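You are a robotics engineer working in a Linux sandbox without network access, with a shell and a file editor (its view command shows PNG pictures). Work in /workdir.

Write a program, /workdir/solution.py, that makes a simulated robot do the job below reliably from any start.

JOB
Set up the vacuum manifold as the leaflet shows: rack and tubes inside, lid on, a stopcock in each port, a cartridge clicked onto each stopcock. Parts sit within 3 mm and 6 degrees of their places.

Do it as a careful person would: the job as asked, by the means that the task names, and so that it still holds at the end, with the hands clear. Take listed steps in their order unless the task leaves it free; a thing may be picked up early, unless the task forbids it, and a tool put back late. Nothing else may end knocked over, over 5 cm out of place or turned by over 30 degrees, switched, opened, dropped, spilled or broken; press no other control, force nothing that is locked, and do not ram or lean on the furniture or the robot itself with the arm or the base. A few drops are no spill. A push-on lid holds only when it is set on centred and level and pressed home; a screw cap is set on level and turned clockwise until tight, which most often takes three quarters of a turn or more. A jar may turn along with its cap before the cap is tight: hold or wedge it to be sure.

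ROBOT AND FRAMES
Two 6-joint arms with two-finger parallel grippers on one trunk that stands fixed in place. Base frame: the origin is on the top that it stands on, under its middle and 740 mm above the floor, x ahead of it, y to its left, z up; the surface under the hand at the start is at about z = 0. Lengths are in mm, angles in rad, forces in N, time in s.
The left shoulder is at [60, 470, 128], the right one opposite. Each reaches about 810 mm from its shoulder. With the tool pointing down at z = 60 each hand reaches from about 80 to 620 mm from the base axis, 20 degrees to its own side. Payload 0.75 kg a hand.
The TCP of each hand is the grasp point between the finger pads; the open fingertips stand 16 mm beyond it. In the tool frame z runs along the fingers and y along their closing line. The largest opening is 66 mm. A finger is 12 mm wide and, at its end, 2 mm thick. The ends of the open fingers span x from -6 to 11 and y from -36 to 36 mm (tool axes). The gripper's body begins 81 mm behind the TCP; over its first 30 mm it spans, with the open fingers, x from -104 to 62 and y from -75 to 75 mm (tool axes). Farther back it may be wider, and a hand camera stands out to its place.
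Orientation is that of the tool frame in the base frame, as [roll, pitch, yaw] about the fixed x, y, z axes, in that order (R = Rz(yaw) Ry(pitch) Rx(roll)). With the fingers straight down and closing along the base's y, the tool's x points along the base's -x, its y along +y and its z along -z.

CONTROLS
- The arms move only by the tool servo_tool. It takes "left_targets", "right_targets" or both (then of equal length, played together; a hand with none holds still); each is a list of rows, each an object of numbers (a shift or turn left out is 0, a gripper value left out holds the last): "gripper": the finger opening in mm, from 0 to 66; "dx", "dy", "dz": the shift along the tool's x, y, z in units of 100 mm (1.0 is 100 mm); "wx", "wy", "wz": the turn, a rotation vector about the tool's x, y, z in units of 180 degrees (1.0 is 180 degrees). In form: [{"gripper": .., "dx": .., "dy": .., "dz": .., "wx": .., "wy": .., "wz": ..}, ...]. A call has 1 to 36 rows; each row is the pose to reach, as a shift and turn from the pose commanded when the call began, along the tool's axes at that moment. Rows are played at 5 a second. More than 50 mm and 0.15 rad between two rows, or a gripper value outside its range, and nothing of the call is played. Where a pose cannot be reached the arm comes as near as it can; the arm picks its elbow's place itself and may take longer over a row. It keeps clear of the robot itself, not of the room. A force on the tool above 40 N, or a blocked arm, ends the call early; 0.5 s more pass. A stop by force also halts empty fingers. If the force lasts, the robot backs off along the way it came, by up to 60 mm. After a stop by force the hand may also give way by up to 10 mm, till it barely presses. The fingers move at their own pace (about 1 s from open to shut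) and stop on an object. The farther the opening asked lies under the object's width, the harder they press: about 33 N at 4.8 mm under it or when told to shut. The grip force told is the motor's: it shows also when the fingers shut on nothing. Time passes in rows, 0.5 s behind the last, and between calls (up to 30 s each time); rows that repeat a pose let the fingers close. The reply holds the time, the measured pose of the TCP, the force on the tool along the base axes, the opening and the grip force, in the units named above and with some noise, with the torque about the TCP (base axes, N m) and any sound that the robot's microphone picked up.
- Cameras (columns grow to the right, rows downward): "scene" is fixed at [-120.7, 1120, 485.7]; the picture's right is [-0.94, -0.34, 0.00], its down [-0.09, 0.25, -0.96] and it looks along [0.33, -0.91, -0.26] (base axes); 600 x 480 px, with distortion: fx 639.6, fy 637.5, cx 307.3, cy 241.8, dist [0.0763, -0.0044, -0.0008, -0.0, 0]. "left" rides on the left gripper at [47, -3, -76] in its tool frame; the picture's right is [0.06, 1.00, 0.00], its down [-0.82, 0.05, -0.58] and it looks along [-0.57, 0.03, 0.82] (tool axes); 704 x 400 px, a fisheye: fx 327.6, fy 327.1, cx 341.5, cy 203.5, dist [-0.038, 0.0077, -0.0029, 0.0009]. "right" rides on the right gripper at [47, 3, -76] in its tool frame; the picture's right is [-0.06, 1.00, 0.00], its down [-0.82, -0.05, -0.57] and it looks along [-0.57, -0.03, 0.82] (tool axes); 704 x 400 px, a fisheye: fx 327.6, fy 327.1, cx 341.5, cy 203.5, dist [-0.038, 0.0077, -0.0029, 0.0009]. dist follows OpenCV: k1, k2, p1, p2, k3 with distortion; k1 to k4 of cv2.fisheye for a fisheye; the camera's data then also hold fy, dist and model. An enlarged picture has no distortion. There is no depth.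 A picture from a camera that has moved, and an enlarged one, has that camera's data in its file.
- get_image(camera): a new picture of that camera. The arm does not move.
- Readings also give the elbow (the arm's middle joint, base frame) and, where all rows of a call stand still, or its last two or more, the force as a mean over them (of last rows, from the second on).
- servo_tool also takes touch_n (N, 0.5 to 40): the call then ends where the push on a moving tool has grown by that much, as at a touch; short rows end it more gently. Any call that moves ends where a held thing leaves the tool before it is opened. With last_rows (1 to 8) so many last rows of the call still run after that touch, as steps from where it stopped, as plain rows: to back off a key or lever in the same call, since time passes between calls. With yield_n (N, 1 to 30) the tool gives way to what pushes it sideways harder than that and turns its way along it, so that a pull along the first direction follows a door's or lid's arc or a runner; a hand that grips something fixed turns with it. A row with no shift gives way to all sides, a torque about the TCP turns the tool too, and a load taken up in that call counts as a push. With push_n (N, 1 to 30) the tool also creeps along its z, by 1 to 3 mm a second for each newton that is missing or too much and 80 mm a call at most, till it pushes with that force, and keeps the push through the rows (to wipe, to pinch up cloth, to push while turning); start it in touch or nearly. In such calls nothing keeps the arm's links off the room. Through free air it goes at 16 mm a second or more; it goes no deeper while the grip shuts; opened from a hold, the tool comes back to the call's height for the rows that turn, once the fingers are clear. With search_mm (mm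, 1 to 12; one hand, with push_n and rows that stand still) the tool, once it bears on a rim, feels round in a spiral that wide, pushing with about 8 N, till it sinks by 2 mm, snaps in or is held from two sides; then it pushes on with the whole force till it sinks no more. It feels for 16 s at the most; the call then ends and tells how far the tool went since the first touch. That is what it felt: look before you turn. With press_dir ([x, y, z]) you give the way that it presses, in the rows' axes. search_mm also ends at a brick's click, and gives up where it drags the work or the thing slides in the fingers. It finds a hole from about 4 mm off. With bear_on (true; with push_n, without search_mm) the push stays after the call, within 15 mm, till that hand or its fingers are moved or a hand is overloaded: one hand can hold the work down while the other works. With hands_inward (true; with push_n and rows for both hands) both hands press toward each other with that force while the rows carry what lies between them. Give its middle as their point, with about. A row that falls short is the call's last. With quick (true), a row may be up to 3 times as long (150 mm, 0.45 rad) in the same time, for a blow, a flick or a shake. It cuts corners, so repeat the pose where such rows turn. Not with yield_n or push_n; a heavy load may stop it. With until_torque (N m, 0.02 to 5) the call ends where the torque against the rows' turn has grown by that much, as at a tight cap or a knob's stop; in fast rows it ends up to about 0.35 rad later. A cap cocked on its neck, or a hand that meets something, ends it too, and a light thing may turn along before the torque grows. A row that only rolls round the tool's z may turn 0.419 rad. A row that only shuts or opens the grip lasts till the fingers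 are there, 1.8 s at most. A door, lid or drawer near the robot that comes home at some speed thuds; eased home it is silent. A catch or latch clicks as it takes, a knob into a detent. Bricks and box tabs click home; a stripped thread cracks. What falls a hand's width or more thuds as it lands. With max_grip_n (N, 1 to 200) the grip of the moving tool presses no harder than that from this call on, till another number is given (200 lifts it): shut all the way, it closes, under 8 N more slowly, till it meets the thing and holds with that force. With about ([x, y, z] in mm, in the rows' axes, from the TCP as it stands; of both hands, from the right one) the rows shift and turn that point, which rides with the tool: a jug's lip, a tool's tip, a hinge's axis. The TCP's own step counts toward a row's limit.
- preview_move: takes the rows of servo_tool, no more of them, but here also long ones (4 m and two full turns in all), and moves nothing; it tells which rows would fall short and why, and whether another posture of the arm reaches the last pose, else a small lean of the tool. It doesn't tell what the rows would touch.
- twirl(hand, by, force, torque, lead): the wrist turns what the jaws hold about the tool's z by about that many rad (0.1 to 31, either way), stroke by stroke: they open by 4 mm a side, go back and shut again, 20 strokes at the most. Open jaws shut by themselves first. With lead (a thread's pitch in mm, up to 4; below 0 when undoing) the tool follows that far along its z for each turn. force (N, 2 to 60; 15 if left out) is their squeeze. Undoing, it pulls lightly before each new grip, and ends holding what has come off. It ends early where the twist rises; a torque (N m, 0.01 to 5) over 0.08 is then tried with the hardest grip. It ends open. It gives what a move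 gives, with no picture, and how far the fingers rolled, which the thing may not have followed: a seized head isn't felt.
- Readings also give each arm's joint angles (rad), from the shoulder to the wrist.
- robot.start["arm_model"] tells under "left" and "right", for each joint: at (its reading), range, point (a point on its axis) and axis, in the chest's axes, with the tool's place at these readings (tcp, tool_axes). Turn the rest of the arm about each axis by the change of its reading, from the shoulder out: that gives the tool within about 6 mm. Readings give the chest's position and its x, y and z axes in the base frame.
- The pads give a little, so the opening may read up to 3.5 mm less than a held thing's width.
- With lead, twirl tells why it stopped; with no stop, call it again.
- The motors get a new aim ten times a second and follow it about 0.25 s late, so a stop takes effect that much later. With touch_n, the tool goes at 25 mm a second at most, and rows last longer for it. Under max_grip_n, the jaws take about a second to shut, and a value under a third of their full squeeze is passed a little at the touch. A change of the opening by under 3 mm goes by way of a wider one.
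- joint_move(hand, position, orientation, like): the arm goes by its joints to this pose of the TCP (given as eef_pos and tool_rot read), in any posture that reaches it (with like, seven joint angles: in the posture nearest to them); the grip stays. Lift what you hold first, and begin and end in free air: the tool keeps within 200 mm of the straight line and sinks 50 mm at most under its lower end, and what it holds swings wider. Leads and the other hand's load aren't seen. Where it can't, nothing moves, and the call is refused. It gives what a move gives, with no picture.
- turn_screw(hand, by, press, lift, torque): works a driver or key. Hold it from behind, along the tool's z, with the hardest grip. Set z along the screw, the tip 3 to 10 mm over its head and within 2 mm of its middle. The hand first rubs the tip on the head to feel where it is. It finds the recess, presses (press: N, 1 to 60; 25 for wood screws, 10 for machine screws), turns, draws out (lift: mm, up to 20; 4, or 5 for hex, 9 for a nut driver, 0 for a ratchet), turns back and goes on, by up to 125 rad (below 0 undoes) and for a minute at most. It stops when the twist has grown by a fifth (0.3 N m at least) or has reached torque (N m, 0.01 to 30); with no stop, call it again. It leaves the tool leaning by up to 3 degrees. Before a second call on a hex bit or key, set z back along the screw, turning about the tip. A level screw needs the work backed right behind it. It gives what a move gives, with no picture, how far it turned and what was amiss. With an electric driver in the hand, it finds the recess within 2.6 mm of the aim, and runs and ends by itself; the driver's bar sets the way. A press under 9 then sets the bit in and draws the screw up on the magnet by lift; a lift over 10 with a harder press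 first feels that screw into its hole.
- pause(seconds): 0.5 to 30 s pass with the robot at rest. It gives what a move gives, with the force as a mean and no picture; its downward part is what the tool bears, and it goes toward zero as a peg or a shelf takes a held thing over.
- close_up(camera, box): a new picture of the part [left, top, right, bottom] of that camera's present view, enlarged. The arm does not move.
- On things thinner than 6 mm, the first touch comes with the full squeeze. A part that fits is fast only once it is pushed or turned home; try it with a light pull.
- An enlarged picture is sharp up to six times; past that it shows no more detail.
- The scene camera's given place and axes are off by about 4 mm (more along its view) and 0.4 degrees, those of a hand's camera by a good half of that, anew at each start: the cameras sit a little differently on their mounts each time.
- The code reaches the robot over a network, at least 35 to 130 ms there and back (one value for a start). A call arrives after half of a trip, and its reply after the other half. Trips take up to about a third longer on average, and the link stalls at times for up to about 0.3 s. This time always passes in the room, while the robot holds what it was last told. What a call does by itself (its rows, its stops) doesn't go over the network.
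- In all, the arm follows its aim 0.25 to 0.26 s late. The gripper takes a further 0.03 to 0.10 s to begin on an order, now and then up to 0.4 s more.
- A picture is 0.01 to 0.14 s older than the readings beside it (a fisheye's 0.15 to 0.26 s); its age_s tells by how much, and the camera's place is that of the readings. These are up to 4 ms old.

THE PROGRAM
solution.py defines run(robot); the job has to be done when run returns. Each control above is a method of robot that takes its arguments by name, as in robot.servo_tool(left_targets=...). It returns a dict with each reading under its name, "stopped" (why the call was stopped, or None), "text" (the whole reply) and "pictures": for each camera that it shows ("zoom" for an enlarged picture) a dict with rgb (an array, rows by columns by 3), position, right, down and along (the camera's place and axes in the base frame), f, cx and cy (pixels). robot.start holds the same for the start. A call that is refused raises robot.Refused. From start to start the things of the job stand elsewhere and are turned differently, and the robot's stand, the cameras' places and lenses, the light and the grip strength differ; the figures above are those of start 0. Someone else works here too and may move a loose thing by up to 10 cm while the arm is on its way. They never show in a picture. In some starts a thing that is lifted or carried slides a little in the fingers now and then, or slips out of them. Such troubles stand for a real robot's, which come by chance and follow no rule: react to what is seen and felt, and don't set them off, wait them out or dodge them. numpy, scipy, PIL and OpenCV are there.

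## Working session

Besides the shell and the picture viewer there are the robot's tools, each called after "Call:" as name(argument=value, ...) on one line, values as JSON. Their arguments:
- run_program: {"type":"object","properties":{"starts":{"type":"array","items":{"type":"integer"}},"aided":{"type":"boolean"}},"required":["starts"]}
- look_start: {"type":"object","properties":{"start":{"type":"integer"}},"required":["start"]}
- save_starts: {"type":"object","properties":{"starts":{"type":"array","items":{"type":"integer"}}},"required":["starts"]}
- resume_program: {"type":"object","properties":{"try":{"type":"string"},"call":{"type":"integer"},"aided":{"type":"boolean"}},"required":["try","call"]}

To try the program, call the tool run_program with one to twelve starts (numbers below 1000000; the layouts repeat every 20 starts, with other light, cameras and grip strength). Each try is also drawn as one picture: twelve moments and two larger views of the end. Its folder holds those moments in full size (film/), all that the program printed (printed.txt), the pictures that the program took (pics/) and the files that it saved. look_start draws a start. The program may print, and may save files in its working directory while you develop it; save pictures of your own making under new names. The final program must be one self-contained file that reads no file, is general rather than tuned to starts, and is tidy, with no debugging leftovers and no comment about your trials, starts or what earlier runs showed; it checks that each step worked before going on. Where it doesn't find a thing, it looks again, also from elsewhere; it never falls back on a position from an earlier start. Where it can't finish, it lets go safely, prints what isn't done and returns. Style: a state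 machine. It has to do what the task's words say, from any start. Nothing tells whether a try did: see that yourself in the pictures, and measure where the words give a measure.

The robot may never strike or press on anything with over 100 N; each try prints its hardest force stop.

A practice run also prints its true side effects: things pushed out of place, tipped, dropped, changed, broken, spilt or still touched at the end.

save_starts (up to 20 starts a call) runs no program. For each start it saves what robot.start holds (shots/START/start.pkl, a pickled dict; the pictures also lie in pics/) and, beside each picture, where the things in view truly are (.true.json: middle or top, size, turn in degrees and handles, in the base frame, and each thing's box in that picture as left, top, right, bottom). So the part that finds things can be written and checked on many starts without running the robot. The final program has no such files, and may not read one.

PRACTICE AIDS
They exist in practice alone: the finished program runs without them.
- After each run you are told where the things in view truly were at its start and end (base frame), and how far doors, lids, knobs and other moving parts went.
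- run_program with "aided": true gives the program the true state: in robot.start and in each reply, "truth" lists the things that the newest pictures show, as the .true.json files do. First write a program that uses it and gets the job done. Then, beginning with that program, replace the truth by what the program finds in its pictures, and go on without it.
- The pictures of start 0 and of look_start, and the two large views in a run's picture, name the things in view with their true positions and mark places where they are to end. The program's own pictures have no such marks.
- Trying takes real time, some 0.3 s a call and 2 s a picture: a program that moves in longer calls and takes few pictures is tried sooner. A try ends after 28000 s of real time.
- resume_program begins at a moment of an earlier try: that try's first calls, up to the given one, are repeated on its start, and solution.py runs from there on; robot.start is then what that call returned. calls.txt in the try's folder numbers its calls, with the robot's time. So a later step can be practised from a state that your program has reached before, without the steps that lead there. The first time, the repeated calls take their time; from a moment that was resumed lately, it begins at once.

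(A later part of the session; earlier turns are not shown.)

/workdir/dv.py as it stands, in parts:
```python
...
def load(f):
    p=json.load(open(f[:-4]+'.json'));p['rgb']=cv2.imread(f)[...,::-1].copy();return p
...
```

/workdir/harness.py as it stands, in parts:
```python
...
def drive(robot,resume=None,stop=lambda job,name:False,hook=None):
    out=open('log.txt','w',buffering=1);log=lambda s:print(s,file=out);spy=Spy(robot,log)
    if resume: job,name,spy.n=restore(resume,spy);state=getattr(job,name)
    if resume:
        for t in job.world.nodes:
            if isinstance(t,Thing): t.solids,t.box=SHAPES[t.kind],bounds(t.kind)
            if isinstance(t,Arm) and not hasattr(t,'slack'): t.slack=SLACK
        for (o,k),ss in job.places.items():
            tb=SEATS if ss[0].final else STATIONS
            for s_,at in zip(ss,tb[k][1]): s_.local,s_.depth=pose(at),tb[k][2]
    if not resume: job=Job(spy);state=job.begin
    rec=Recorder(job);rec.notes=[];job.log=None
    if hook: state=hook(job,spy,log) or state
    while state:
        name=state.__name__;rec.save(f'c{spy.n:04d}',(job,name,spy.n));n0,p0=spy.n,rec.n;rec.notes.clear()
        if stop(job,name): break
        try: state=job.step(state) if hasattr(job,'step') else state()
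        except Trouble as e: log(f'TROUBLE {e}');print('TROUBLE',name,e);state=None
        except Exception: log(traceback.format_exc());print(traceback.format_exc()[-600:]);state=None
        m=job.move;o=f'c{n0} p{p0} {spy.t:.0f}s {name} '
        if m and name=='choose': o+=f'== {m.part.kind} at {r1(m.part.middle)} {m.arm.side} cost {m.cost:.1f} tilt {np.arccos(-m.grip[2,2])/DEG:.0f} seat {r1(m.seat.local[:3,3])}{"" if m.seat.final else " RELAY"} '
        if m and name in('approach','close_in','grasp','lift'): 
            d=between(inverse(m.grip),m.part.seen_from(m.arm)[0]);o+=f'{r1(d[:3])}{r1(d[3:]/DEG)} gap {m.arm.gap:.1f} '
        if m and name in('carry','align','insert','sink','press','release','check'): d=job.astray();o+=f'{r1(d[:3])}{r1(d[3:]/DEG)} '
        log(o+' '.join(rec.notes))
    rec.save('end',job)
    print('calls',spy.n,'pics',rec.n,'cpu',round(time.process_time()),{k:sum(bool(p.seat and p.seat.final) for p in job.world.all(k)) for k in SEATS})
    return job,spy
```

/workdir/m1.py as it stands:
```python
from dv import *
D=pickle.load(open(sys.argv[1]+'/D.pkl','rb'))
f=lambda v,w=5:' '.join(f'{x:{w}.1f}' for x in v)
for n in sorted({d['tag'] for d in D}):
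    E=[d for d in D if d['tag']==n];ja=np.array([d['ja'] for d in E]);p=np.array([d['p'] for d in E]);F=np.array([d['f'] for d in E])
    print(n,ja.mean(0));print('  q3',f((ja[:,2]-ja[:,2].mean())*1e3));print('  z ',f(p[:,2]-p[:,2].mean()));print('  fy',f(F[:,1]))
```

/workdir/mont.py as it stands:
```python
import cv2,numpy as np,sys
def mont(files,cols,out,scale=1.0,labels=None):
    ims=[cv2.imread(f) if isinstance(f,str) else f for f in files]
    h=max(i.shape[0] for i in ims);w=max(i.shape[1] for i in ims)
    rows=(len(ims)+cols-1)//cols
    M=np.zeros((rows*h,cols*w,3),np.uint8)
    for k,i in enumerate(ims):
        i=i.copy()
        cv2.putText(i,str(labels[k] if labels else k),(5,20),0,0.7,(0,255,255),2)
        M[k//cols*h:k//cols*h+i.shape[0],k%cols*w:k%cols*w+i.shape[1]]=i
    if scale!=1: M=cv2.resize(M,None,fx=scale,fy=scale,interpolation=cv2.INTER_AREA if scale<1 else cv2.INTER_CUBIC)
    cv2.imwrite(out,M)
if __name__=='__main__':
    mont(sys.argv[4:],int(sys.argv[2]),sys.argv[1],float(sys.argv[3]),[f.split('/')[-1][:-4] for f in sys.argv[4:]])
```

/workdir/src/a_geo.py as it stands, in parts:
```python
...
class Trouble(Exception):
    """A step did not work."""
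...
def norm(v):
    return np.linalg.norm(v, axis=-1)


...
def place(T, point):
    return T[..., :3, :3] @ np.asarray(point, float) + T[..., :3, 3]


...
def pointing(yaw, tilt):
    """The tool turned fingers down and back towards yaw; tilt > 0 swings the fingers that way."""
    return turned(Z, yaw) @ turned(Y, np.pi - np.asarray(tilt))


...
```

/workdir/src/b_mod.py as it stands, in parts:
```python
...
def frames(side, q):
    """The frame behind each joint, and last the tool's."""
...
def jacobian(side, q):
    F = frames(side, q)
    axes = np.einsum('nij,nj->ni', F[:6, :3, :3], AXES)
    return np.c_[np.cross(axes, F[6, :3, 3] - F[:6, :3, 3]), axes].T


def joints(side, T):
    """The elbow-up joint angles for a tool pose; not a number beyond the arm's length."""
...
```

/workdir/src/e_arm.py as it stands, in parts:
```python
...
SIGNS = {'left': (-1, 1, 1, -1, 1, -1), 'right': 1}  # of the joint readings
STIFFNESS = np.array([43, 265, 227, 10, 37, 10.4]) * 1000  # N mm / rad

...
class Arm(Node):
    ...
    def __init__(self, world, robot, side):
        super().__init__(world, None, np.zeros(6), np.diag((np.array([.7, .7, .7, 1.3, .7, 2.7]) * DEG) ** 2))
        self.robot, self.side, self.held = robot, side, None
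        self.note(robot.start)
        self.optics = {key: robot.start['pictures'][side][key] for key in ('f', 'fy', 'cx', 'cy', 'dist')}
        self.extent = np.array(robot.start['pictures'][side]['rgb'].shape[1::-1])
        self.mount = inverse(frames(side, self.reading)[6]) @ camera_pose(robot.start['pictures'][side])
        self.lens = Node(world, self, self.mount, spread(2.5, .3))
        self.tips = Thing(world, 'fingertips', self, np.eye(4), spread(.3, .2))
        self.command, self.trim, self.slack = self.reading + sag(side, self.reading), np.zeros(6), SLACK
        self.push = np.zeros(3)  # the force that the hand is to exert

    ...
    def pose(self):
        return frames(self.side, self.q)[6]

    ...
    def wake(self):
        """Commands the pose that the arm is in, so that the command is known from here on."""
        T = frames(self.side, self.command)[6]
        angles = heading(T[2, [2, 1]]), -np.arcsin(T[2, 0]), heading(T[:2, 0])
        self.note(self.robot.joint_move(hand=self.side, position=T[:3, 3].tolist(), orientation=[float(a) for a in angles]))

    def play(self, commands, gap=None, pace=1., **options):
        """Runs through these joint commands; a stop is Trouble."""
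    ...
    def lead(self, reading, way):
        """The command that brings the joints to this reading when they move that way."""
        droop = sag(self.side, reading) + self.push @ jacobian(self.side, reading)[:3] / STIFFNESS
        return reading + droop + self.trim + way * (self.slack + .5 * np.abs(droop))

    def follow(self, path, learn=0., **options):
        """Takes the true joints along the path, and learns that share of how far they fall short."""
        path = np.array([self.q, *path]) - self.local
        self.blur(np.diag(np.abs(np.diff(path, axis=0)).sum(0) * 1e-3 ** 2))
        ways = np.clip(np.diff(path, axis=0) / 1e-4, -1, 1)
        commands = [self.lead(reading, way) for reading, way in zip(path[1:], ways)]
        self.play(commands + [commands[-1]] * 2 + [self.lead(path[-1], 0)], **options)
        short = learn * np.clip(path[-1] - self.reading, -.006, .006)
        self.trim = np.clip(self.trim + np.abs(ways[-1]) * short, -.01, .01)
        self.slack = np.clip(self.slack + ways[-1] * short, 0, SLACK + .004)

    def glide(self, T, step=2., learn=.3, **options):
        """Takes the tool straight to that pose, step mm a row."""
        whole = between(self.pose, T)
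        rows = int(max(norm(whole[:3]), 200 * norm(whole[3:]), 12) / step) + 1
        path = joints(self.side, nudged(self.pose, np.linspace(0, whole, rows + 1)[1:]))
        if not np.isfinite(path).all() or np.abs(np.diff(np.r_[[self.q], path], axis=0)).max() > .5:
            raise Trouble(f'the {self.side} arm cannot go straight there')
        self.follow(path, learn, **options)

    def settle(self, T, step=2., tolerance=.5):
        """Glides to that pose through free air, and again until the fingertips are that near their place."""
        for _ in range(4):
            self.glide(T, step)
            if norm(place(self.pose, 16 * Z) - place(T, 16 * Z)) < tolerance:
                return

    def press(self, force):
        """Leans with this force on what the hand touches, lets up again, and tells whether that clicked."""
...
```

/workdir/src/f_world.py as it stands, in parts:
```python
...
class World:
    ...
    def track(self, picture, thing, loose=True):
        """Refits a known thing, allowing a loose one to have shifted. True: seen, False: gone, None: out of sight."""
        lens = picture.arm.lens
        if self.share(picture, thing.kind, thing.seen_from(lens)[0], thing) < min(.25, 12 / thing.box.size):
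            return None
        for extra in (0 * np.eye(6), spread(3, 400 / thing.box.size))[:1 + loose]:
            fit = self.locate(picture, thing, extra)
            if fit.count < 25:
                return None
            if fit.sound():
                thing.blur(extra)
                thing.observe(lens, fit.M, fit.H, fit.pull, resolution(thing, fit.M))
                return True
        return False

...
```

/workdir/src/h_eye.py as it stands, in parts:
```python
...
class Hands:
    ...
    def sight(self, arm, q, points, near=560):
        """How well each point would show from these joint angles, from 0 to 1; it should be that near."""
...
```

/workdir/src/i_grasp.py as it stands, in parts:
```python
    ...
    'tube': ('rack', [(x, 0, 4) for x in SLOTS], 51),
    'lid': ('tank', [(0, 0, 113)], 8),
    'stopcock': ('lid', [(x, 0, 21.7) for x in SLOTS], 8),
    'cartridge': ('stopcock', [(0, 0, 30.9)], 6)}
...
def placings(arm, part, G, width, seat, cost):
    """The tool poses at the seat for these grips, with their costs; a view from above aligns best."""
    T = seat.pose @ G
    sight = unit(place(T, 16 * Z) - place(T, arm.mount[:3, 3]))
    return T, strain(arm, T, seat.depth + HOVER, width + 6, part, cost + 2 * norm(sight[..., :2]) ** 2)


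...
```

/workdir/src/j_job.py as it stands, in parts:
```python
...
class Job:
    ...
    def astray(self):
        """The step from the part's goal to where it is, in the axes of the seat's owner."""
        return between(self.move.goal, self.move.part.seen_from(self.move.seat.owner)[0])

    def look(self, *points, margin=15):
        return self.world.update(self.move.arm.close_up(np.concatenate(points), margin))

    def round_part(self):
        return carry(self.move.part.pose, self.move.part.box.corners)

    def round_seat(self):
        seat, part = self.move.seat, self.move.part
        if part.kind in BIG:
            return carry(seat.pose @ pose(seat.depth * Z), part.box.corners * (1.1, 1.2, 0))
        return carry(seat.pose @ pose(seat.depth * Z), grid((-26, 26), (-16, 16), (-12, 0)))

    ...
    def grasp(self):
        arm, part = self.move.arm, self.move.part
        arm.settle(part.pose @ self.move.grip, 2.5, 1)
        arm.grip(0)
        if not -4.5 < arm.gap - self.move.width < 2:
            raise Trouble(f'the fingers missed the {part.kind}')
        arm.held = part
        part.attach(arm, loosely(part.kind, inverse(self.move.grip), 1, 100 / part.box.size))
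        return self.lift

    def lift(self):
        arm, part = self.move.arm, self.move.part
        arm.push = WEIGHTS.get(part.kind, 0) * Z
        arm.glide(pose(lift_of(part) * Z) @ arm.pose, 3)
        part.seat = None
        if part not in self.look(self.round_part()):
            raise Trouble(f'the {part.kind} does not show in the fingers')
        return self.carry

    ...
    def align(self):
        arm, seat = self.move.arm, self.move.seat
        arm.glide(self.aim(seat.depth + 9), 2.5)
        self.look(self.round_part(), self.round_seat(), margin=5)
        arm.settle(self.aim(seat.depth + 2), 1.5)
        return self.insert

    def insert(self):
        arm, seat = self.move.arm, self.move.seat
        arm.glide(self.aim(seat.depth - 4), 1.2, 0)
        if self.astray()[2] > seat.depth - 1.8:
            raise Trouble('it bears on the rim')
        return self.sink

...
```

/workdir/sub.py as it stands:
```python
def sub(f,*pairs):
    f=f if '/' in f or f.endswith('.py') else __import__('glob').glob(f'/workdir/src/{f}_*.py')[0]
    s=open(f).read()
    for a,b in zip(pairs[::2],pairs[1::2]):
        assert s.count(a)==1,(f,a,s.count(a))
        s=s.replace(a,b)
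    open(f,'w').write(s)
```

```bash
cd /workdir; cat runs/026_start80/log.txt; python m1.py runs/026_start80
```

```text
3 r 534.0 [ 1.2   0.26  1.3  -0.    1.06  0.  ]
4 r 582.0 [ 1.2   0.45  1.   -0.    1.17  0.  ]
5 r 616.0 [ 1.2   0.63  0.7  -0.    1.29  0.  ]
6 r 632.0 [ 1.2   0.77  0.45 -0.    1.41  0.  ]
7 r 500.0 [ 1.2   0.57  0.7   0.    1.86 -0.  ]
8 r 558.0 [ 1.03  0.62  0.71  0.49  1.61 -1.15]
9 r 459.0 [ 1.03  0.63  0.7   0.47  2.12 -2.08]
10 r 558.0 [ 1.37  0.62  0.71 -0.49  1.61  1.15]
0 [ 1.31  0.75  0.67 -0.41  1.45 -2.27]
  q3   0.8   0.8   0.8   0.8  -0.2  -0.2  -0.2  -0.2  -0.2  -0.2  -0.2  -0.2  -0.2  -0.2  -0.2  -0.2
  z   -1.4  -1.2  -1.0  -0.6  -0.4  -0.3  -0.1   0.0   0.1   0.2   0.3   0.4   0.7   0.8   0.9   1.0
  fy   2.3   0.8   1.5   1.6   0.7   1.1   0.7   0.1   0.8   0.6   1.3   1.3   0.4   0.7   1.5   0.2
1 [ 1.31  0.77  0.58 -0.41  1.52 -2.3 ]
  q3   0.0   0.0   0.0   0.0   0.0   0.0   0.0   0.0   0.0   0.0   0.0   0.0   0.0   0.0   0.0   0.0
  z   -0.4  -0.3  -0.3  -0.2  -0.1  -0.1  -0.0  -0.0   0.1   0.1   0.1   0.2   0.3   0.4   0.4   0.5
  fy   3.2   0.3   0.4   0.9   0.4   0.3   0.5   0.1   1.2   0.2   0.4   0.7   1.1  -0.4   0.1   0.8
2 [ 1.31  0.83  0.39 -0.41  1.63 -2.35]
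  q3   0.9  -0.1  -0.1  -0.1  -0.1  -0.1  -0.1  -0.1  -0.1  -0.1  -0.1  -0.1  -0.1  -0.1  -0.1  -0.1
  z   -1.0  -0.9  -0.7  -0.6  -0.3  -0.2  -0.1   0.1   0.1   0.2   0.1   0.2   0.6   0.8   0.9   0.9
  fy   1.9   1.8   0.9   0.8   0.2  -0.6   0.8   0.1   0.2   0.1   0.8   0.9  -0.1   0.7   0.8   0.5
3 [ 1.19  0.26  1.33  0.01  1.07 -0.09]
  q3   1.8   1.8  -0.2  -0.2  -0.2  -0.2  -0.2  -0.2  -0.2  -0.2  -0.2  -0.2  -0.2  -0.2  -0.2  -0.2
  z   -0.7  -0.6  -0.5  -0.4  -0.2  -0.2  -0.2  -0.2   0.2   0.2   0.2   0.2   0.4   0.4   0.4   0.4
  fy  -1.3  -0.7  -0.4  -0.6   0.7   0.6   0.4   0.3   0.3   0.2  -0.1   0.2  -0.7   0.4   0.8   0.7
4 [ 1.19  0.44  1.05  0.01  1.16 -0.09]
  q3   0.0   0.0   0.0   0.0   0.0   0.0   0.0   0.0   0.0   0.0   0.0   0.0   0.0   0.0   0.0   0.0
  z   -0.4  -0.3  -0.3  -0.2  -0.1  -0.1  -0.0   0.1   0.1   0.1   0.3   0.3   0.2   0.2   0.3   0.4
  fy   1.2   0.5   0.2   1.9   1.1   1.3   2.2   1.2   0.9   1.2   0.9   0.6   1.1   1.1   0.6   1.3
5 [ 1.19  0.61  0.76  0.01  1.28 -0.09]
  q3  -2.1  -2.1  -2.1  -0.1  -0.1  -0.1  -0.1  -0.1  -0.1  -0.1  -0.1  -0.1   1.9   1.9   1.9   1.9
  z   -0.2  -0.2  -0.2  -0.2  -0.2  -0.2  -0.1  -0.1  -0.1  -0.1   0.0   0.0   0.2   0.2   0.3   0.3
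  fy   4.1   3.1   2.8   2.4   2.6   2.0   2.2   2.6   2.2   2.7   1.8   1.1   0.8   0.7   0.7   1.3
6 [ 1.19  0.72  0.56  0.01  1.38 -0.09]
  q3   2.4   2.4   2.4   1.4   1.4   1.4   1.4   1.4  -0.6  -0.6  -0.6  -0.6  -2.6  -2.6  -2.6  -4.6
  z   -1.0  -0.8  -0.6  -0.5  -0.4  -0.3  -0.2  -0.1   0.0   0.1   0.2   0.3   0.6   0.7   0.7   0.9
  fy  -5.3  -3.0  -3.2  -2.9  -2.1  -2.6  -1.8  -1.7  -1.7  -2.7  -2.5  -2.6  -1.4  -1.7  -1.3  -1.5
7 [ 1.19  0.55  0.78  0.    1.85 -0.09]
  q3   2.3   2.3   1.3   1.3   1.3   1.3   1.3  -0.7  -0.7  -0.7  -0.7  -0.7  -0.7  -0.7  -2.7  -2.7
  z   -0.8  -0.6  -0.5  -0.4  -0.3  -0.1  -0.0   0.1   0.2   0.2   0.3   0.3   0.4   0.4   0.5   0.5
  fy  -1.9  -1.3  -2.2  -0.9  -2.4  -0.9  -0.7  -0.8  -0.2  -1.6  -1.1  -1.1   0.0  -0.8   0.3   0.0
8 [ 1.02  0.61  0.76  0.49  1.61 -1.27]
  q3   5.1   3.1   3.1   2.1   2.1   2.1   0.1   0.1   0.1   0.1  -1.9  -1.9  -1.9  -3.9  -3.9  -3.9
  z   -1.9  -1.6  -1.2  -0.9  -0.7  -0.4  -0.2   0.0   0.3   0.4   0.6   0.7   1.0   1.1   1.3   1.4
  fy  -1.7  -2.8  -2.8  -1.3  -1.4  -1.7  -1.3  -2.1  -1.9  -1.2  -1.1  -0.8  -0.8   0.2  -0.6  -0.6
9 [ 1.02  0.6   0.77  0.46  2.1  -2.2 ]
  q3  -1.7  -1.7  -1.7  -1.7   0.3   0.3   0.3   0.3   0.3   1.3   1.3   1.3   0.3   0.3   0.3   0.3
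  z    0.1  -0.0  -0.0  -0.0  -0.1  -0.1  -0.1  -0.1  -0.1  -0.1  -0.1  -0.1   0.2   0.2   0.3   0.3
  fy   2.8   2.7   2.8   2.1   1.8   3.4   1.3   2.7   1.2   2.8   1.8   0.0   0.2  -0.7   0.4  -0.2
10 [ 1.36  0.61  0.77 -0.48  1.6   1.08]
  q3   0.9   0.9   0.9   0.9   1.9   1.9   1.9   1.9   1.9   1.9   1.9   1.9   1.9  -6.1  -6.1  -8.1
  z   -0.8  -0.8  -0.7  -0.7  -0.6  -0.6  -0.5  -0.5  -0.4  -0.4  -0.3  -0.3  -0.1   2.1   2.3   2.5
  fy   3.2   3.3   3.4   4.4   3.0   2.0   2.0   2.8   1.8   2.3   2.0   2.0   1.7  -4.6  -4.3  -3.7
```

```bash
cd /workdir; cat > solution.py <<'E'
import sys; sys.path.insert(0,'/workdir')
from harness import *
def hook(job,spy,log):
    a=job.move.arm;D=[]
    def rec(tag):
        r=spy.last;D.append(dict(tag=tag,c=a.command,r=a.reading,f=a.force,t=r['time_s'],ja=np.delete(r['right_joint angles'],2),p=r['right_eef_pos']));pickle.dump(D,open('D.pkl','wb'))
    a.glide(pose(35*Z)@a.pose,3)
    for n in range(2):
        c=a.command;e=np.array([0,1,0,0,0,0])
        for i in range(8): a.play([c+e*1e-4*(i%2==0)]);rec(f'{n}A')
        for i in range(8): a.play([c+e*1e-4*(i%2==0)]*4);rec(f'{n}B')
        for i in range(6):
            a.play([c-.03*e*k for k in (.5,1,1,.8,.6,.4,.2,0,0,0,0)]);rec(f'{n}C')
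        for i in range(5): a.wake();rec(f'{n}D')
        for i in range(8): a.play([c+np.array([0,0,0,0,0,1])*1e-4*(i%2==0)]*2);rec(f'{n}E')
        T=pose((250,0,235))@pointing(1.2,30*DEG);a.follow([joints('right',T)])
    return job.finish
def run(robot):
    drive(robot,'/workdir/runs/022_start80/st/c0243.pkl',lambda j,n:True,hook)
E
cat > m1.py <<'E'
from dv import *
D=pickle.load(open(sys.argv[1]+'/D.pkl','rb'))
f=lambda v,w=5:' '.join(f'{x:{w}.1f}' for x in v)
for n in sorted({d['tag'] for d in D}):
    E=[d for d in D if d['tag']==n];ja=np.array([d['ja']-d['c'] for d in E])*1e3;p=np.array([d['p']-frames('right',d['c'])[6][:3,3] for d in E]);F=np.array([d['f'] for d in E])
    print(n,E[0]['c']);print('  q2',f(ja[:,1]),'| q3',f(ja[:,2]),'| q5',f(ja[:,4]));print('  x ',f(p[:,0]),'| y ',f(p[:,1]),'| z ',f(p[:,2]));print('  fy',f(F[:,1]),'| q1',f(ja[:,0]),'| q4',f(ja[:,3]))
E
```

```text
(no output)
```

Call:
resume_program(try="022_start80", call=243)

```text
start 80: the program ran to its end; ended at 746 s after 73 calls; force stops 0; side effects: spe cock1 is still touched; picture: runs/027_start80/film.png
truly, at the start (base frame, mm): vacuum tank middle [281.0, 13.0, 61.0], turned -87.0 degrees; collection rack middle [174.0, 279.0, 52.0], turned -93.0 degrees; collection tube middle [292.0, 335.0, 49.0], turned -93.0 degrees; collection tube middle [289.0, 273.0, 49.0], turned -93.0 degrees; collection tube middle [286.0, 211.0, 49.0], turned -93.0 degrees; collection tube middle [377.0, 330.0, 49.0], turned -93.0 degrees; collection tube middle [374.0, 268.0, 49.0], turned -93.0 degrees; collection tube middle [371.0, 207.0, 49.0], turned -93.0 degrees; manifold lid middle [195.0, -280.0, 24.0], turned -90.0 degrees; stopcock middle [430.0, 72.0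, 19.0], turned -172.0 degrees; stopcock middle [405.0, -465.0, 19.0], turned -166.0 degrees; stopcock middle [454.0, -10.0, 19.0], turned 162.0 degrees; stopcock middle [568.0, -374.0, 19.0], turned -7.0 degrees; stopcock middle [191.0, -94.0, 19.0], turned 79.0 degrees; stopcock middle [445.0, -149.0, 19.0], turned -94.0 degrees; extraction cartridge middle [49.0, -107.0, 9.0], turned -32.0 degrees
truly, at the end (base frame, mm): vacuum tank middle [281.0, 13.0, 61.0], turned -87.0 degrees; collection rack middle [291.0, 13.0, 63.0], turned -87.0 degrees; collection tube middle [286.0, 95.0, 64.0], turned -177.0 degrees; manifold lid middle [292.0, 13.0, 134.0], turned 93.0 degrees; stopcock middle [430.0, 72.0, 19.0], turned -172.0 degrees; stopcock middle [251.0, 8.0, 228.0], turned 148.0 degrees; stopcock middle [454.0, -10.0, 19.0], turned 162.0 degrees; stopcock middle [568.0, -374.0, 19.0], turned -7.0 degrees; stopcock middle [191.0, -94.0, 19.0], turned 79.0 degrees; stopcock middle [445.0, -149.0, 19.0], turned -94.0 degrees; extraction cartridge middle [49.0, -107.0, 9.0], turned -32.0 degrees; extraction cartridge middle [331.0, -424.0, 8.0], turned -105.0 degrees; extraction cartridge middle [517.0, -293.0, 9.0], turned -155.0 degrees; extraction cartridge middle [56.0, -223.0, 9.0], turned 165.0 degrees; extraction cartridge middle [422.0, -67.0, 9.0], turned -84.0 degrees; collection tube tray middle [269.0, 274.0, 18.0], turned -93.0 degrees
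calls 316 pics 0 cpu 2 {'rack': 1, 'tube': 6, 'lid': 1, 'stopcock': 0, 'cartridge': 0}
```

```bash
cd /workdir; python m1.py runs/027_start80
```

```text
0A [ 1.31  0.81  0.38 -0.41  1.64 -2.35]
  q2  23.4  23.5  23.4  23.5  23.4  23.5  23.4  23.5 | q3   7.8   7.8   7.8   7.8   7.8   7.8   7.8   7.8 | q5   1.1   1.1   1.1   1.1   1.1   1.1   1.1   1.1
  x   -0.2  -0.2  -0.2  -0.2  -0.2  -0.2  -0.2  -0.2 | y    0.9   0.9   0.9   0.9   0.9   0.9   0.9   1.0 | z  -16.1 -16.0 -16.0 -16.0 -16.0 -16.0 -16.0 -16.0
  fy  -0.5  -0.9  -0.8  -1.1  -0.3  -0.7  -0.6  -0.3 | q1  -0.5  -0.5  -0.5  -0.5  -0.5  -0.5  -0.5  -0.5 | q4   0.6   0.6   0.6   0.6   0.6   0.6   0.6   0.6
0B [ 1.31  0.81  0.38 -0.41  1.64 -2.35]
  q2  23.4  23.5  23.4  23.5  23.4  23.5  23.4  23.5 | q3   7.8   7.8   7.8   7.8   6.8   6.8   6.8   6.8 | q5   1.1   1.1   3.1   3.1   3.1   3.1   3.1   3.1
  x   -0.2  -0.2  -0.2  -0.2  -0.2  -0.2  -0.2  -0.2 | y    0.9   0.9   0.9   0.9   0.9   0.9   0.9   0.9 | z  -15.9 -15.9 -15.9 -15.8 -15.8 -15.8 -15.8 -15.7
  fy  -0.8   0.2  -0.5  -0.2  -0.5  -0.5  -0.6  -0.4 | q1  -0.5  -0.5  -0.5  -0.5  -0.5  -0.5  -0.5  -0.5 | q4   0.6   0.6   0.6   0.6   0.6   0.6   0.6   0.6
0C [ 1.31  0.81  0.38 -0.41  1.64 -2.35]
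  q2  16.5   7.5   3.5  12.5   9.5   7.5 | q3  -0.2  23.8  25.8  13.8  25.8  23.8 | q5   3.1  -8.9  -8.9  -1.9  -5.9  -3.9
  x    0.0  -0.4  -0.2  -0.4  -0.6  -0.8 | y    0.6   0.6   0.3   0.3  -0.2  -0.2 | z   -8.7 -11.6 -10.5 -11.8 -13.5 -12.0
  fy   0.7   3.6  -0.3   0.6  -5.3  -3.4 | q1  -0.5  -0.5  -0.5  -0.5  -0.5  -0.5 | q4   0.6   3.6   2.6   3.6   3.6   3.6
0D [ 1.31  0.81  0.38 -0.41  1.64 -2.35]
  q2   7.5   7.5   7.5   9.5   9.5 | q3  23.8  23.8  21.8  21.8  21.8 | q5  -3.9  -3.9  -3.9  -3.9  -3.9
  x   -0.8  -0.8  -0.7  -0.7  -0.7 | y   -0.2  -0.2  -0.1  -0.1  -0.0 | z  -12.0 -12.0 -12.1 -12.1 -12.1
  fy  -3.3  -3.7  -2.9  -3.2  -2.7 | q1  -0.5  -0.5  -0.5  -0.5  -0.5 | q4   3.6   3.6   3.6   3.6   3.6
0E [ 1.31  0.81  0.38 -0.41  1.64 -2.35]
  q2   9.5   9.5   9.5   9.5   9.5   9.5   9.5  10.5 | q3  21.8  21.8  21.8  21.8  21.8  20.8  20.8  20.8 | q5  -3.9  -3.9  -3.9  -3.9  -3.9  -3.9  -3.9  -3.9
  x   -0.7  -0.7  -0.7  -0.6  -0.6  -0.6  -0.6  -0.6 | y   -0.0  -0.0   0.1   0.1   0.2   0.2   0.2   0.3 | z  -12.2 -12.2 -12.3 -12.3 -12.4 -12.4 -12.5 -12.5
  fy  -3.5  -2.1  -2.6  -1.4  -2.1  -1.6  -1.6  -2.5 | q1  -0.5  -0.5  -0.5  -0.5  -0.5  -0.5  -0.5  -0.5 | q4   3.6   3.6   3.6   3.6   3.6   3.6   3.6   3.6
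1A [ 1.17  0.14  1.41  0.02  1.06 -0.11]
  q2  19.5  19.6  19.5  19.6  19.5  19.6  19.5  19.6 | q3   9.9   9.9   9.9   9.9   9.9   9.9   9.9   9.9 | q5   0.1   0.1   0.1   0.1   0.1   0.1   0.1   0.1
  x   -0.6  -0.6  -0.6  -0.6  -0.6  -0.6  -0.6  -0.6 | y    0.5   0.5   0.5   0.5   0.5   0.5   0.5   0.5 | z  -13.9 -13.8 -13.8 -13.7 -13.7 -13.6 -13.6 -13.5
  fy   1.0  -0.5   0.0  -0.6   0.0  -0.9  -0.2  -0.6 | q1   2.1   2.1   2.1   2.1   2.1   2.1   2.1   2.1 | q4   2.3   2.3   2.3   2.3   2.3   2.3   2.3   2.3
1B [ 1.17  0.14  1.41  0.02  1.06 -0.11]
  q2  19.5  19.6  19.5  19.6  19.5  19.6  19.5  19.6 | q3   9.9   9.9   9.9   9.9   9.9   9.9   9.9   9.9 | q5   0.1   0.1   0.1   1.1   1.1   1.1   1.1   1.1
  x   -0.6  -0.6  -0.5  -0.6  -0.5  -0.5  -0.5  -0.5 | y    0.5   0.5   0.4   0.2   0.2   0.2   0.2   0.1 | z  -13.4 -13.4 -13.4 -13.4 -13.1 -13.0 -12.9 -12.9
  fy  -0.1   2.4   2.1  -0.7  -0.5  -0.1   0.5   0.9 | q1   2.1   2.1   0.1   0.1   0.1   0.1   0.1   0.1 | q4   2.3   2.3   2.3   2.3   2.3   2.3   2.3   2.3
1C [ 1.17  0.14  1.41  0.02  1.06 -0.11]
  q2   6.6   6.6  10.6   8.6   6.6   6.6 | q3   7.9   9.9   7.9   7.9   7.9   7.9 | q5   1.1   3.1   7.1   3.1   1.1   3.1
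  x   -1.2  -1.3  -0.9  -1.3  -1.5  -1.1 | y   -1.1  -1.2  -1.5  -1.2  -0.8  -1.3 | z   -7.4  -7.6  -9.0  -8.1  -7.1  -7.6
  fy   0.5  -1.2  -1.8  -1.0  -1.0  -0.5 | q1   0.1   0.1   0.1   0.1   0.1   0.1 | q4   0.3   2.3  -0.7   2.3   4.3   2.3
1D [ 1.17  0.14  1.41  0.02  1.06 -0.11]
  q2   8.6   8.6  10.6  10.6  10.6 | q3   7.9   7.9   7.9   7.9   7.9 | q5   3.1   3.1   3.1   3.1   3.1
  x   -1.2  -1.2  -1.1  -1.1  -1.1 | y   -1.0  -1.0  -0.9  -0.9  -0.9 | z   -8.3  -8.3  -8.4  -8.4  -8.4
  fy  -1.3  -2.1  -1.7  -0.9  -1.7 | q1   0.1   0.1   0.1   0.1   0.1 | q4   2.3   2.3   2.3   2.3   2.3
1E [ 1.17  0.14  1.41  0.02  1.06 -0.11]
  q2  10.6  10.6  10.6  10.6  10.6  10.6  10.6  12.6 | q3   7.9   7.9   6.9   6.9   6.9   6.9   6.9   6.9 | q5   3.1   5.1   5.1   5.1   5.1   5.1   5.1   5.1
  x   -1.1  -1.0  -1.0  -1.0  -1.0  -0.9  -0.9  -0.9 | y   -0.9  -0.8  -0.8  -0.8  -0.7  -0.7  -0.7  -0.7 | z   -8.5  -8.5  -8.5  -8.6  -8.6  -8.7  -8.7  -8.8
  fy  -1.1  -0.8  -1.1  -1.9  -1.7  -2.0  -1.6  -1.3 | q1   0.1   0.1   0.1   0.1   0.1   0.1   0.1   0.1 | q4   2.3   2.3   2.3   2.3   2.3   2.3   2.3   2.3
```

```bash
cd /workdir; cat > solution.py <<'E'
import sys; sys.path.insert(0,'/workdir')
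from harness import *
def hook(job,spy,log):
    a=job.move.arm;D=[]
    def rec(tag):
        r=spy.last;D.append(dict(tag=tag,c=a.command,r=a.reading,f=a.force,t=r['time_s'],ja=np.delete(r['right_joint angles'],2),p=r['right_eef_pos']));pickle.dump(D,open('D.pkl','wb'))
    a.glide(pose(35*Z)@a.pose,3)
    for n,(j,rate,rows) in enumerate([(0,.15,10),(0,.4,5),(0,1.,2),(0,2.5,2),(5,3,2),(5,15,2),(1,.15,10),(1,.5,6),(1,1.5,2)]):
        e=np.eye(6)[j]*1e-3*rate*(-1)**n
        for i in range(12): a.play([a.command+e*k for k in range(1,rows+1)]+[a.command+e*rows]*2);rec(f'{n} j{j} {rate}')
    return job.finish
def run(robot):
    drive(robot,'/workdir/runs/022_start80/st/c0243.pkl',lambda j,n:True,hook)
E
cat > m1.py <<'E'
from dv import *
D=pickle.load(open(sys.argv[1]+'/D.pkl','rb'))
f=lambda v,w=5:' '.join(f'{x:{w}.1f}' for x in v)
for n in sorted({d['tag'] for d in D}):
    E=[d for d in D if d['tag']==n];ja=np.array([d['ja']-d['c'] for d in E])*1e3;p=np.array([d['p']-frames('right',d['c'])[6][:3,3] for d in E]);F=np.array([d['f'] for d in E])
    print(n);print('  q2',f(ja[:,1]),'| q3',f(ja[:,2]));print('  x ',f(p[:,0]),'| y ',f(p[:,1]));print('  fy',f(F[:,1]),'| z ',f(p[:,2]))
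E
```

```text
(no output)
```

Call:
resume_program(try="022_start80", call=243)

```text
start 80: the program ran to its end; ended at 856 s after 109 calls; force stops 0; side effects: spe cock1 is still touched; picture: runs/028_start80/film.png
truly, at the start (base frame, mm): vacuum tank middle [281.0, 13.0, 61.0], turned -87.0 degrees; collection rack middle [174.0, 279.0, 52.0], turned -93.0 degrees; collection tube middle [292.0, 335.0, 49.0], turned -93.0 degrees; collection tube middle [289.0, 273.0, 49.0], turned -93.0 degrees; collection tube middle [286.0, 211.0, 49.0], turned -93.0 degrees; collection tube middle [377.0, 330.0, 49.0], turned -93.0 degrees; collection tube middle [374.0, 268.0, 49.0], turned -93.0 degrees; collection tube middle [371.0, 207.0, 49.0], turned -93.0 degrees; manifold lid middle [195.0, -280.0, 24.0], turned -90.0 degrees; stopcock middle [430.0, 72.0, 19.0], turned -172.0 degrees; stopcock middle [405.0, -465.0, 19.0], turned -166.0 degrees; stopcock middle [454.0, -10.0, 19.0], turned 162.0 degrees; stopcock middle [568.0, -374.0, 19.0], turned -7.0 degrees; stopcock middle [191.0, -94.0, 19.0], turned 79.0 degrees; stopcock middle [445.0, -149.0, 19.0], turned -94.0 degrees; extraction cartridge middle [49.0, -107.0, 9.0], turned -32.0 degrees
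truly, at the end (base frame, mm): vacuum tank middle [281.0, 13.0, 61.0], turned -87.0 degrees; collection rack middle [291.0, 13.0, 63.0], turned -87.0 degrees; collection tube middle [286.0, 95.0, 64.0], turned -177.0 degrees; manifold lid middle [292.0, 13.0, 134.0], turned 93.0 degrees; stopcock middle [430.0, 72.0, 19.0], turned -172.0 degrees; stopcock middle [307.0, 81.0, 192.0], turned -76.0 degrees; stopcock middle [454.0, -10.0, 19.0], turned 162.0 degrees; stopcock middle [568.0, -374.0, 19.0], turned -7.0 degrees; stopcock middle [191.0, -94.0, 19.0], turned 79.0 degrees; stopcock middle [445.0, -149.0, 19.0], turned -94.0 degrees; extraction cartridge middle [49.0, -107.0, 9.0], turned -32.0 degrees; extraction cartridge middle [331.0, -424.0, 8.0], turned -105.0 degrees; extraction cartridge middle [517.0, -293.0, 9.0], turned -155.0 degrees; extraction cartridge middle [56.0, -223.0, 9.0], turned 165.0 degrees; extraction cartridge middle [422.0, -67.0, 9.0], turned -84.0 degrees; collection tube tray middle [269.0, 274.0, 18.0], turned -93.0 degrees
calls 352 pics 0 cpu 3 {'rack': 1, 'tube': 6, 'lid': 1, 'stopcock': 0, 'cartridge': 0}
```

```bash
cd /workdir; python m1.py runs/028_start80
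```

```text
0 j0 0.15
  q2  23.5  23.5  21.5  21.5  23.5  24.5  24.5  26.5  28.5  26.5  26.5  26.5 | q3  11.8  13.8  14.8  13.8   9.8  -9.2  -9.2 -11.2  -5.2  14.8  13.8  11.8
  x    0.8   1.5   2.1   2.8   3.1   3.5   4.1   3.8   3.9   4.3   4.6   4.5 | y    0.0   0.5   0.2  -0.1  -0.8  -1.3  -1.1  -1.1  -0.7   0.1  -0.6  -0.5
  fy  -4.4   3.2   2.1  -1.6  -4.3  -2.8  -0.2  -4.2   3.3   4.1  -1.9  -2.4 | z  -18.2 -17.7 -17.6 -17.4 -16.7 -12.2 -12.4 -12.9 -15.5 -21.0 -20.7 -20.0
1 j0 0.4
  q2  28.5  24.5  24.5  21.5  28.5  26.5  24.5  21.5  19.5  17.5  12.5  12.5 | q3   6.8  20.8  20.8  30.8  14.8  14.8  21.8  39.8  41.8  42.8  55.8  55.8
  x    3.3   2.2   1.0  -0.1  -1.1  -2.1  -2.9  -2.7  -3.0  -2.9  -2.8  -3.3 | y   -0.4   1.2   1.6   1.7   1.8   2.0   3.0   3.1   3.3   3.2   3.2   3.1
  fy  -4.3   5.9   4.5   4.0   0.3   1.8   5.6   4.6   6.8   6.6   7.2   4.5 | z  -18.7 -21.4 -21.3 -22.8 -21.5 -21.1 -22.0 -24.6 -24.8 -24.2 -24.6 -24.2
2 j0 1.0
  q2  10.5  10.5  10.5   9.5  10.5   9.5   9.5  10.5  10.5  10.5  26.5  24.5 | q3  58.8  49.8  51.8  51.8  34.8  44.8  42.8  27.8  25.8  16.8 -12.2  18.8
  x   -2.1  -1.1   0.0   1.2   2.0   3.3   4.4   4.0   5.0   4.2   4.2   3.5 | y    2.6   1.2   0.5   0.0  -0.8  -0.2  -1.0  -1.4  -1.7  -2.2  -1.6  -0.4
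  fy   2.5  -1.8  -2.2   1.4  -4.3   5.8  -2.6  -5.3  -4.8  -5.6  -3.2  -2.0 | z  -24.5 -22.5 -22.5 -22.0 -17.2 -18.8 -19.1 -14.6 -14.5 -12.2 -12.5 -20.7
3 j0 2.5
  q2  26.5  26.5  30.5  28.5  30.5  31.5  31.5  26.5  26.5  28.5  30.5  28.5 | q3  -7.2  -7.2 -19.2   0.8   6.8 -11.2 -11.2  14.8   9.8  -9.2  -9.2  -2.2
  x    0.5  -2.1  -2.7  -2.8  -2.1  -3.3  -2.2  -3.2  -2.0  -2.0  -2.7  -2.7 | y    0.2   1.9   1.5   3.1   2.6   2.2   2.7   1.5   1.7   1.6   2.0   3.3
  fy  -3.2   2.2  -1.2   4.1  -3.2  -4.8   1.2  -3.2   0.6  -2.6  -1.6   1.4 | z  -13.8 -13.7 -13.0 -17.7 -20.0 -16.0 -15.5 -20.2 -18.9 -14.6 -15.4 -16.6
4 j5 3
  q2  28.5  28.5  26.5  30.5  28.5  31.5  30.5  28.5  28.5  40.5  33.5  33.5 | q3   9.8   9.8   9.8  -2.2  -2.2 -25.2  -2.2   7.8   7.8 -37.2   0.8   7.8
  x   -2.1  -2.0  -1.4  -2.0  -1.9  -1.9  -1.5  -1.3  -1.2  -1.6  -0.6  -0.5 | y    2.0   2.0   2.1   1.9   1.9   1.2   2.5   2.6   2.5   1.4   2.8   3.0
  fy  -1.3   0.0   1.4  -3.5  -1.6  -5.0   3.0   4.6   3.9  -4.1   5.7   5.9 | z  -20.1 -19.9 -19.5 -17.3 -17.2 -12.5 -17.1 -19.3 -19.3 -13.0 -20.7 -22.6
5 j5 15
  q2  33.5  30.5  33.5  35.5  33.5  30.5  31.5  35.5  33.5  33.5  31.5  33.5 | q3   7.8  21.8  -7.2 -18.2 -11.2  11.8  -0.2 -19.2  -0.2   0.8  13.8   0.8
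  x   -1.0   0.0  -0.9  -1.0  -0.2  -0.3  -1.0  -0.2  -0.6  -0.4  -0.4  -0.3 | y    2.5   2.9   1.5   0.6   1.7   1.5   1.3   1.8   1.3   1.3   1.9   1.4
  fy   3.0   6.0  -2.8  -4.4   3.5  -3.0  -2.1   2.4  -2.3  -2.5  -0.4  -3.5 | z  -22.7 -24.8 -18.5 -16.0 -16.1 -22.0 -19.2 -14.9 -20.9 -21.0 -23.4 -20.7
6 j1 0.15
  q2  32.0  27.5  24.0  20.5  21.0  19.5  16.0  12.5  10.0   9.5  12.0  10.5 | q3  -0.2   4.8  21.8  23.8  23.8  16.8  20.8  39.8  46.8  34.8  42.8  39.8
  x    0.1   0.2   0.5   0.5   0.0   0.1   0.4   0.6   0.7   0.1   0.7   0.6 | y    1.0   1.7   2.1   2.1   0.3   0.2   1.1   1.0   1.0  -0.5   0.2   0.3
  fy  -1.6   3.9   6.3   4.8  -3.3  -4.7   2.9   4.9   5.0  -4.0   0.3  -3.5 | z  -19.0 -17.7 -21.1 -20.1 -19.9 -17.2 -15.8 -19.9 -20.3 -17.0 -20.6 -19.1
7 j1 0.5
  q2  15.5  19.5  24.5  34.5  27.5  30.5  34.5  34.5  39.5  42.5  46.5  42.5 | q3  20.8   6.8  -5.2  -9.2  28.8  27.8  -5.2   7.8  -2.2   0.8 -19.2  -4.2
  x    0.5   0.5   0.4   0.9   1.4   1.1   0.9   1.7   1.4   1.4   1.2   2.0 | y    0.1  -0.5  -0.7   1.0   1.9   0.9   0.5   1.6   1.0   1.9   1.1   3.1
  fy  -4.3  -5.3  -4.5   3.8   3.3  -1.0  -3.5   6.9  -1.7   0.7  -1.9   5.8 | z  -15.7 -14.4 -14.2 -18.5 -24.8 -26.2 -20.1 -23.4 -24.0 -25.6 -22.5 -24.5
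8 j1 1.5
  q2  18.5  19.5  14.5   9.5   8.5   3.5   0.5   4.5   5.5   2.5  -0.5  18.5 | q3  42.8  11.8  14.8  46.8  34.8  35.8  37.8  30.8  23.8  25.8  35.8   2.8
  x    1.9   0.8   0.8   1.4   0.9   1.0   1.0   0.9   0.7   1.0   1.0   0.7 | y    2.3   0.5   0.6   1.2  -0.4  -0.3   0.7  -1.3  -1.1  -0.4   0.1  -0.9
  fy   7.0  -5.0   0.4  -0.3  -3.7   0.7   2.1  -5.9  -1.2   0.2   1.2  -5.4 | z  -24.5 -15.8 -13.8 -20.6 -16.5 -14.5 -12.6 -12.3 -11.0  -9.3 -10.2 -12.9
```

```bash
cd /workdir; python - <<'E'
from sub import sub
sub('e',"[43, 265, 227, 10, 37, 10.4]","[75, 240, 227, 50, 80, 30]",
"self.command, self.trim, self.slack = self.reading + sag(side, self.reading), np.zeros(6), SLACK","self.command, self.trim = self.reading + sag(side, self.reading), np.zeros(6)",
"way * (self.slack + .5","way * (SLACK + .5",
"""        short = learn * np.clip(path[-1] - self.reading, -.006, .006)
        self.trim = np.clip(self.trim + np.abs(ways[-1]) * short, -.01, .01)
        self.slack = np.clip(self.slack + ways[-1] * short, 0, SLACK + .004)
""","""        self.trim = .98 * self.trim + learn * np.abs(ways[-1]) * np.clip(path[-1] - self.reading, -.004, .004)
""","learn=.3","learn=.15",
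"""
    def settle(self, T, step=2., tolerance=.5):
        \"\"\"Glides to that pose through free air, and again until the fingertips are that near their place.\"\"\"
        for _ in range(4):
            self.glide(T, step)
            if norm(place(self.pose, 16 * Z) - place(T, 16 * Z)) < tolerance:
                return
""","")
sub('j',"arm.settle(self.aim(seat.depth + 2), 1.5)\n","arm.glide(self.aim(seat.depth + 4), 1.5)\n","arm.settle(part.pose @ self.move.grip, 2.5, 1)","arm.glide(part.pose @ self.move.grip, 2.5)",
"""        if part not in self.look(self.round_part()):
            raise Trouble(f'the {part.kind} does not show in the fingers')
""","        self.look(self.round_part())\n")
sub('i',"[(0, 0, 113)], 8)","[(0, 0, 114)], 7)","[(x, 0, 21.7) for x in SLOTS], 8)","[(x, 0, 18.8) for x in SLOTS], 11)",
"cost + 2 * norm(sight[..., :2]) ** 2)","cost + 6 * (norm(sight[..., :2]) - .5) ** 2)","a view from above aligns best","a slanting view shows both tip and seat")
sub('f',"< min(.25, 12 / thing.box.size):","< (.01 if thing.kind in BIG else .25):")
sub('harness.py',"if isinstance(t,Arm) and not hasattr(t,'slack'): t.slack=SLACK","pass")
E
cat > solution.py <<'E'
import sys; sys.path.insert(0,'/workdir')
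from harness import *
def hook(job,spy,log):
    for a in job.arms: a.trim*=0
    seats=Job.seats
    Job.seats=lambda s,kind,*a: [] if kind=='stopcock' and sum(bool(p.seat) for p in s.world.all(kind))>2 else seats(s,kind,*a)
    def insert(self):
        arm, seat = self.move.arm, self.move.seat
        arm.glide(self.aim(seat.depth - 5), 1.2, 0);log(f'   in {job.astray()[:3]} {arm.force}')
        arm.glide(self.aim(0), 1.2, 0);log(f'   in {job.astray()[:3]} {arm.force}')
        c=arm.command;e=-Z@jacobian(arm.side,arm.reading)[:3]/STIFFNESS
        for F in (3,6,9,12,15,18,22,26,18,9,0):
            arm.play([c+F*e]*3);d=job.astray();log(f'   F{F} {d[:3]} {d[3:]/DEG} {arm.force} gap {arm.gap}')
        arm.play([arm.lead(arm.reading,0)]*2)
        self.look(self.round_part(), self.round_seat())
        return self.release
    Job.insert=insert
def run(robot):
    drive(robot,'/workdir/runs/022_start80/st/c0273.pkl',lambda j,n:sum(bool(p.seat) for p in j.world.all('cartridge'))>2,hook)
E
```

```text
(no output)
```

Call:
resume_program(try="022_start80", call=273)

```text
start 80: the program ran to its end; ended at 999 s after 135 calls; force stops 0; side effects: none; picture: runs/029_start80/film.png
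truly, at the start (base frame, mm): vacuum tank middle [281.0, 13.0, 61.0], turned -87.0 degrees; collection rack middle [174.0, 279.0, 52.0], turned -93.0 degrees; collection tube middle [292.0, 335.0, 49.0], turned -93.0 degrees; collection tube middle [289.0, 273.0, 49.0], turned -93.0 degrees; collection tube middle [286.0, 211.0, 49.0], turned -93.0 degrees; collection tube middle [377.0, 330.0, 49.0], turned -93.0 degrees; collection tube middle [374.0, 268.0, 49.0], turned -93.0 degrees; collection tube middle [371.0, 207.0, 49.0], turned -93.0 degrees; manifold lid middle [195.0, -280.0, 24.0], turned -90.0 degrees; stopcock middle [430.0, 72.0, 19.0], turned -172.0 degrees; stopcock middle [405.0, -465.0, 19.0], turned -166.0 degrees; stopcock middle [454.0, -10.0, 19.0], turned 162.0 degrees; stopcock middle [568.0, -374.0, 19.0], turned -7.0 degrees; stopcock middle [191.0, -94.0, 19.0], turned 79.0 degrees; stopcock middle [445.0, -149.0, 19.0], turned -94.0 degrees; extraction cartridge middle [49.0, -107.0, 9.0], turned -32.0 degrees
truly, at the end (base frame, mm): vacuum tank middle [281.0, 13.0, 61.0], turned -87.0 degrees; collection rack middle [291.0, 13.0, 63.0], turned -87.0 degrees; collection tube middle [286.0, 95.0, 64.0], turned -177.0 degrees; manifold lid middle [291.0, 13.0, 134.0], turned 93.0 degrees; stopcock middle [430.0, 72.0, 19.0], turned -172.0 degrees; stopcock middle [283.0, 95.0, 151.0], turned -88.0 degrees; stopcock middle [454.0, -10.0, 19.0], turned 162.0 degrees; stopcock middle [286.0, 34.0, 151.0], turned -79.0 degrees; stopcock middle [191.0, -94.0, 19.0], turned 79.0 degrees; stopcock middle [284.0, 65.0, 151.0], turned -89.0 degrees; extraction cartridge middle [49.0, -107.0, 9.0], turned -32.0 degrees; extraction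 cartridge middle [290.0, 35.0, 198.0], turned -40.0 degrees; extraction cartridge middle [287.0, 95.0, 198.0], turned 112.0 degrees; extraction cartridge middle [288.0, 65.0, 198.0], turned -72.0 degrees; extraction cartridge middle [56.0, -223.0, 9.0], turned 165.0 degrees; extraction cartridge middle [422.0, -67.0, 9.0], turned -84.0 degrees
calls 408 pics 28 cpu 46 {'rack': 1, 'tube': 6, 'lid': 1, 'stopcock': 3, 'cartridge': 3}
```

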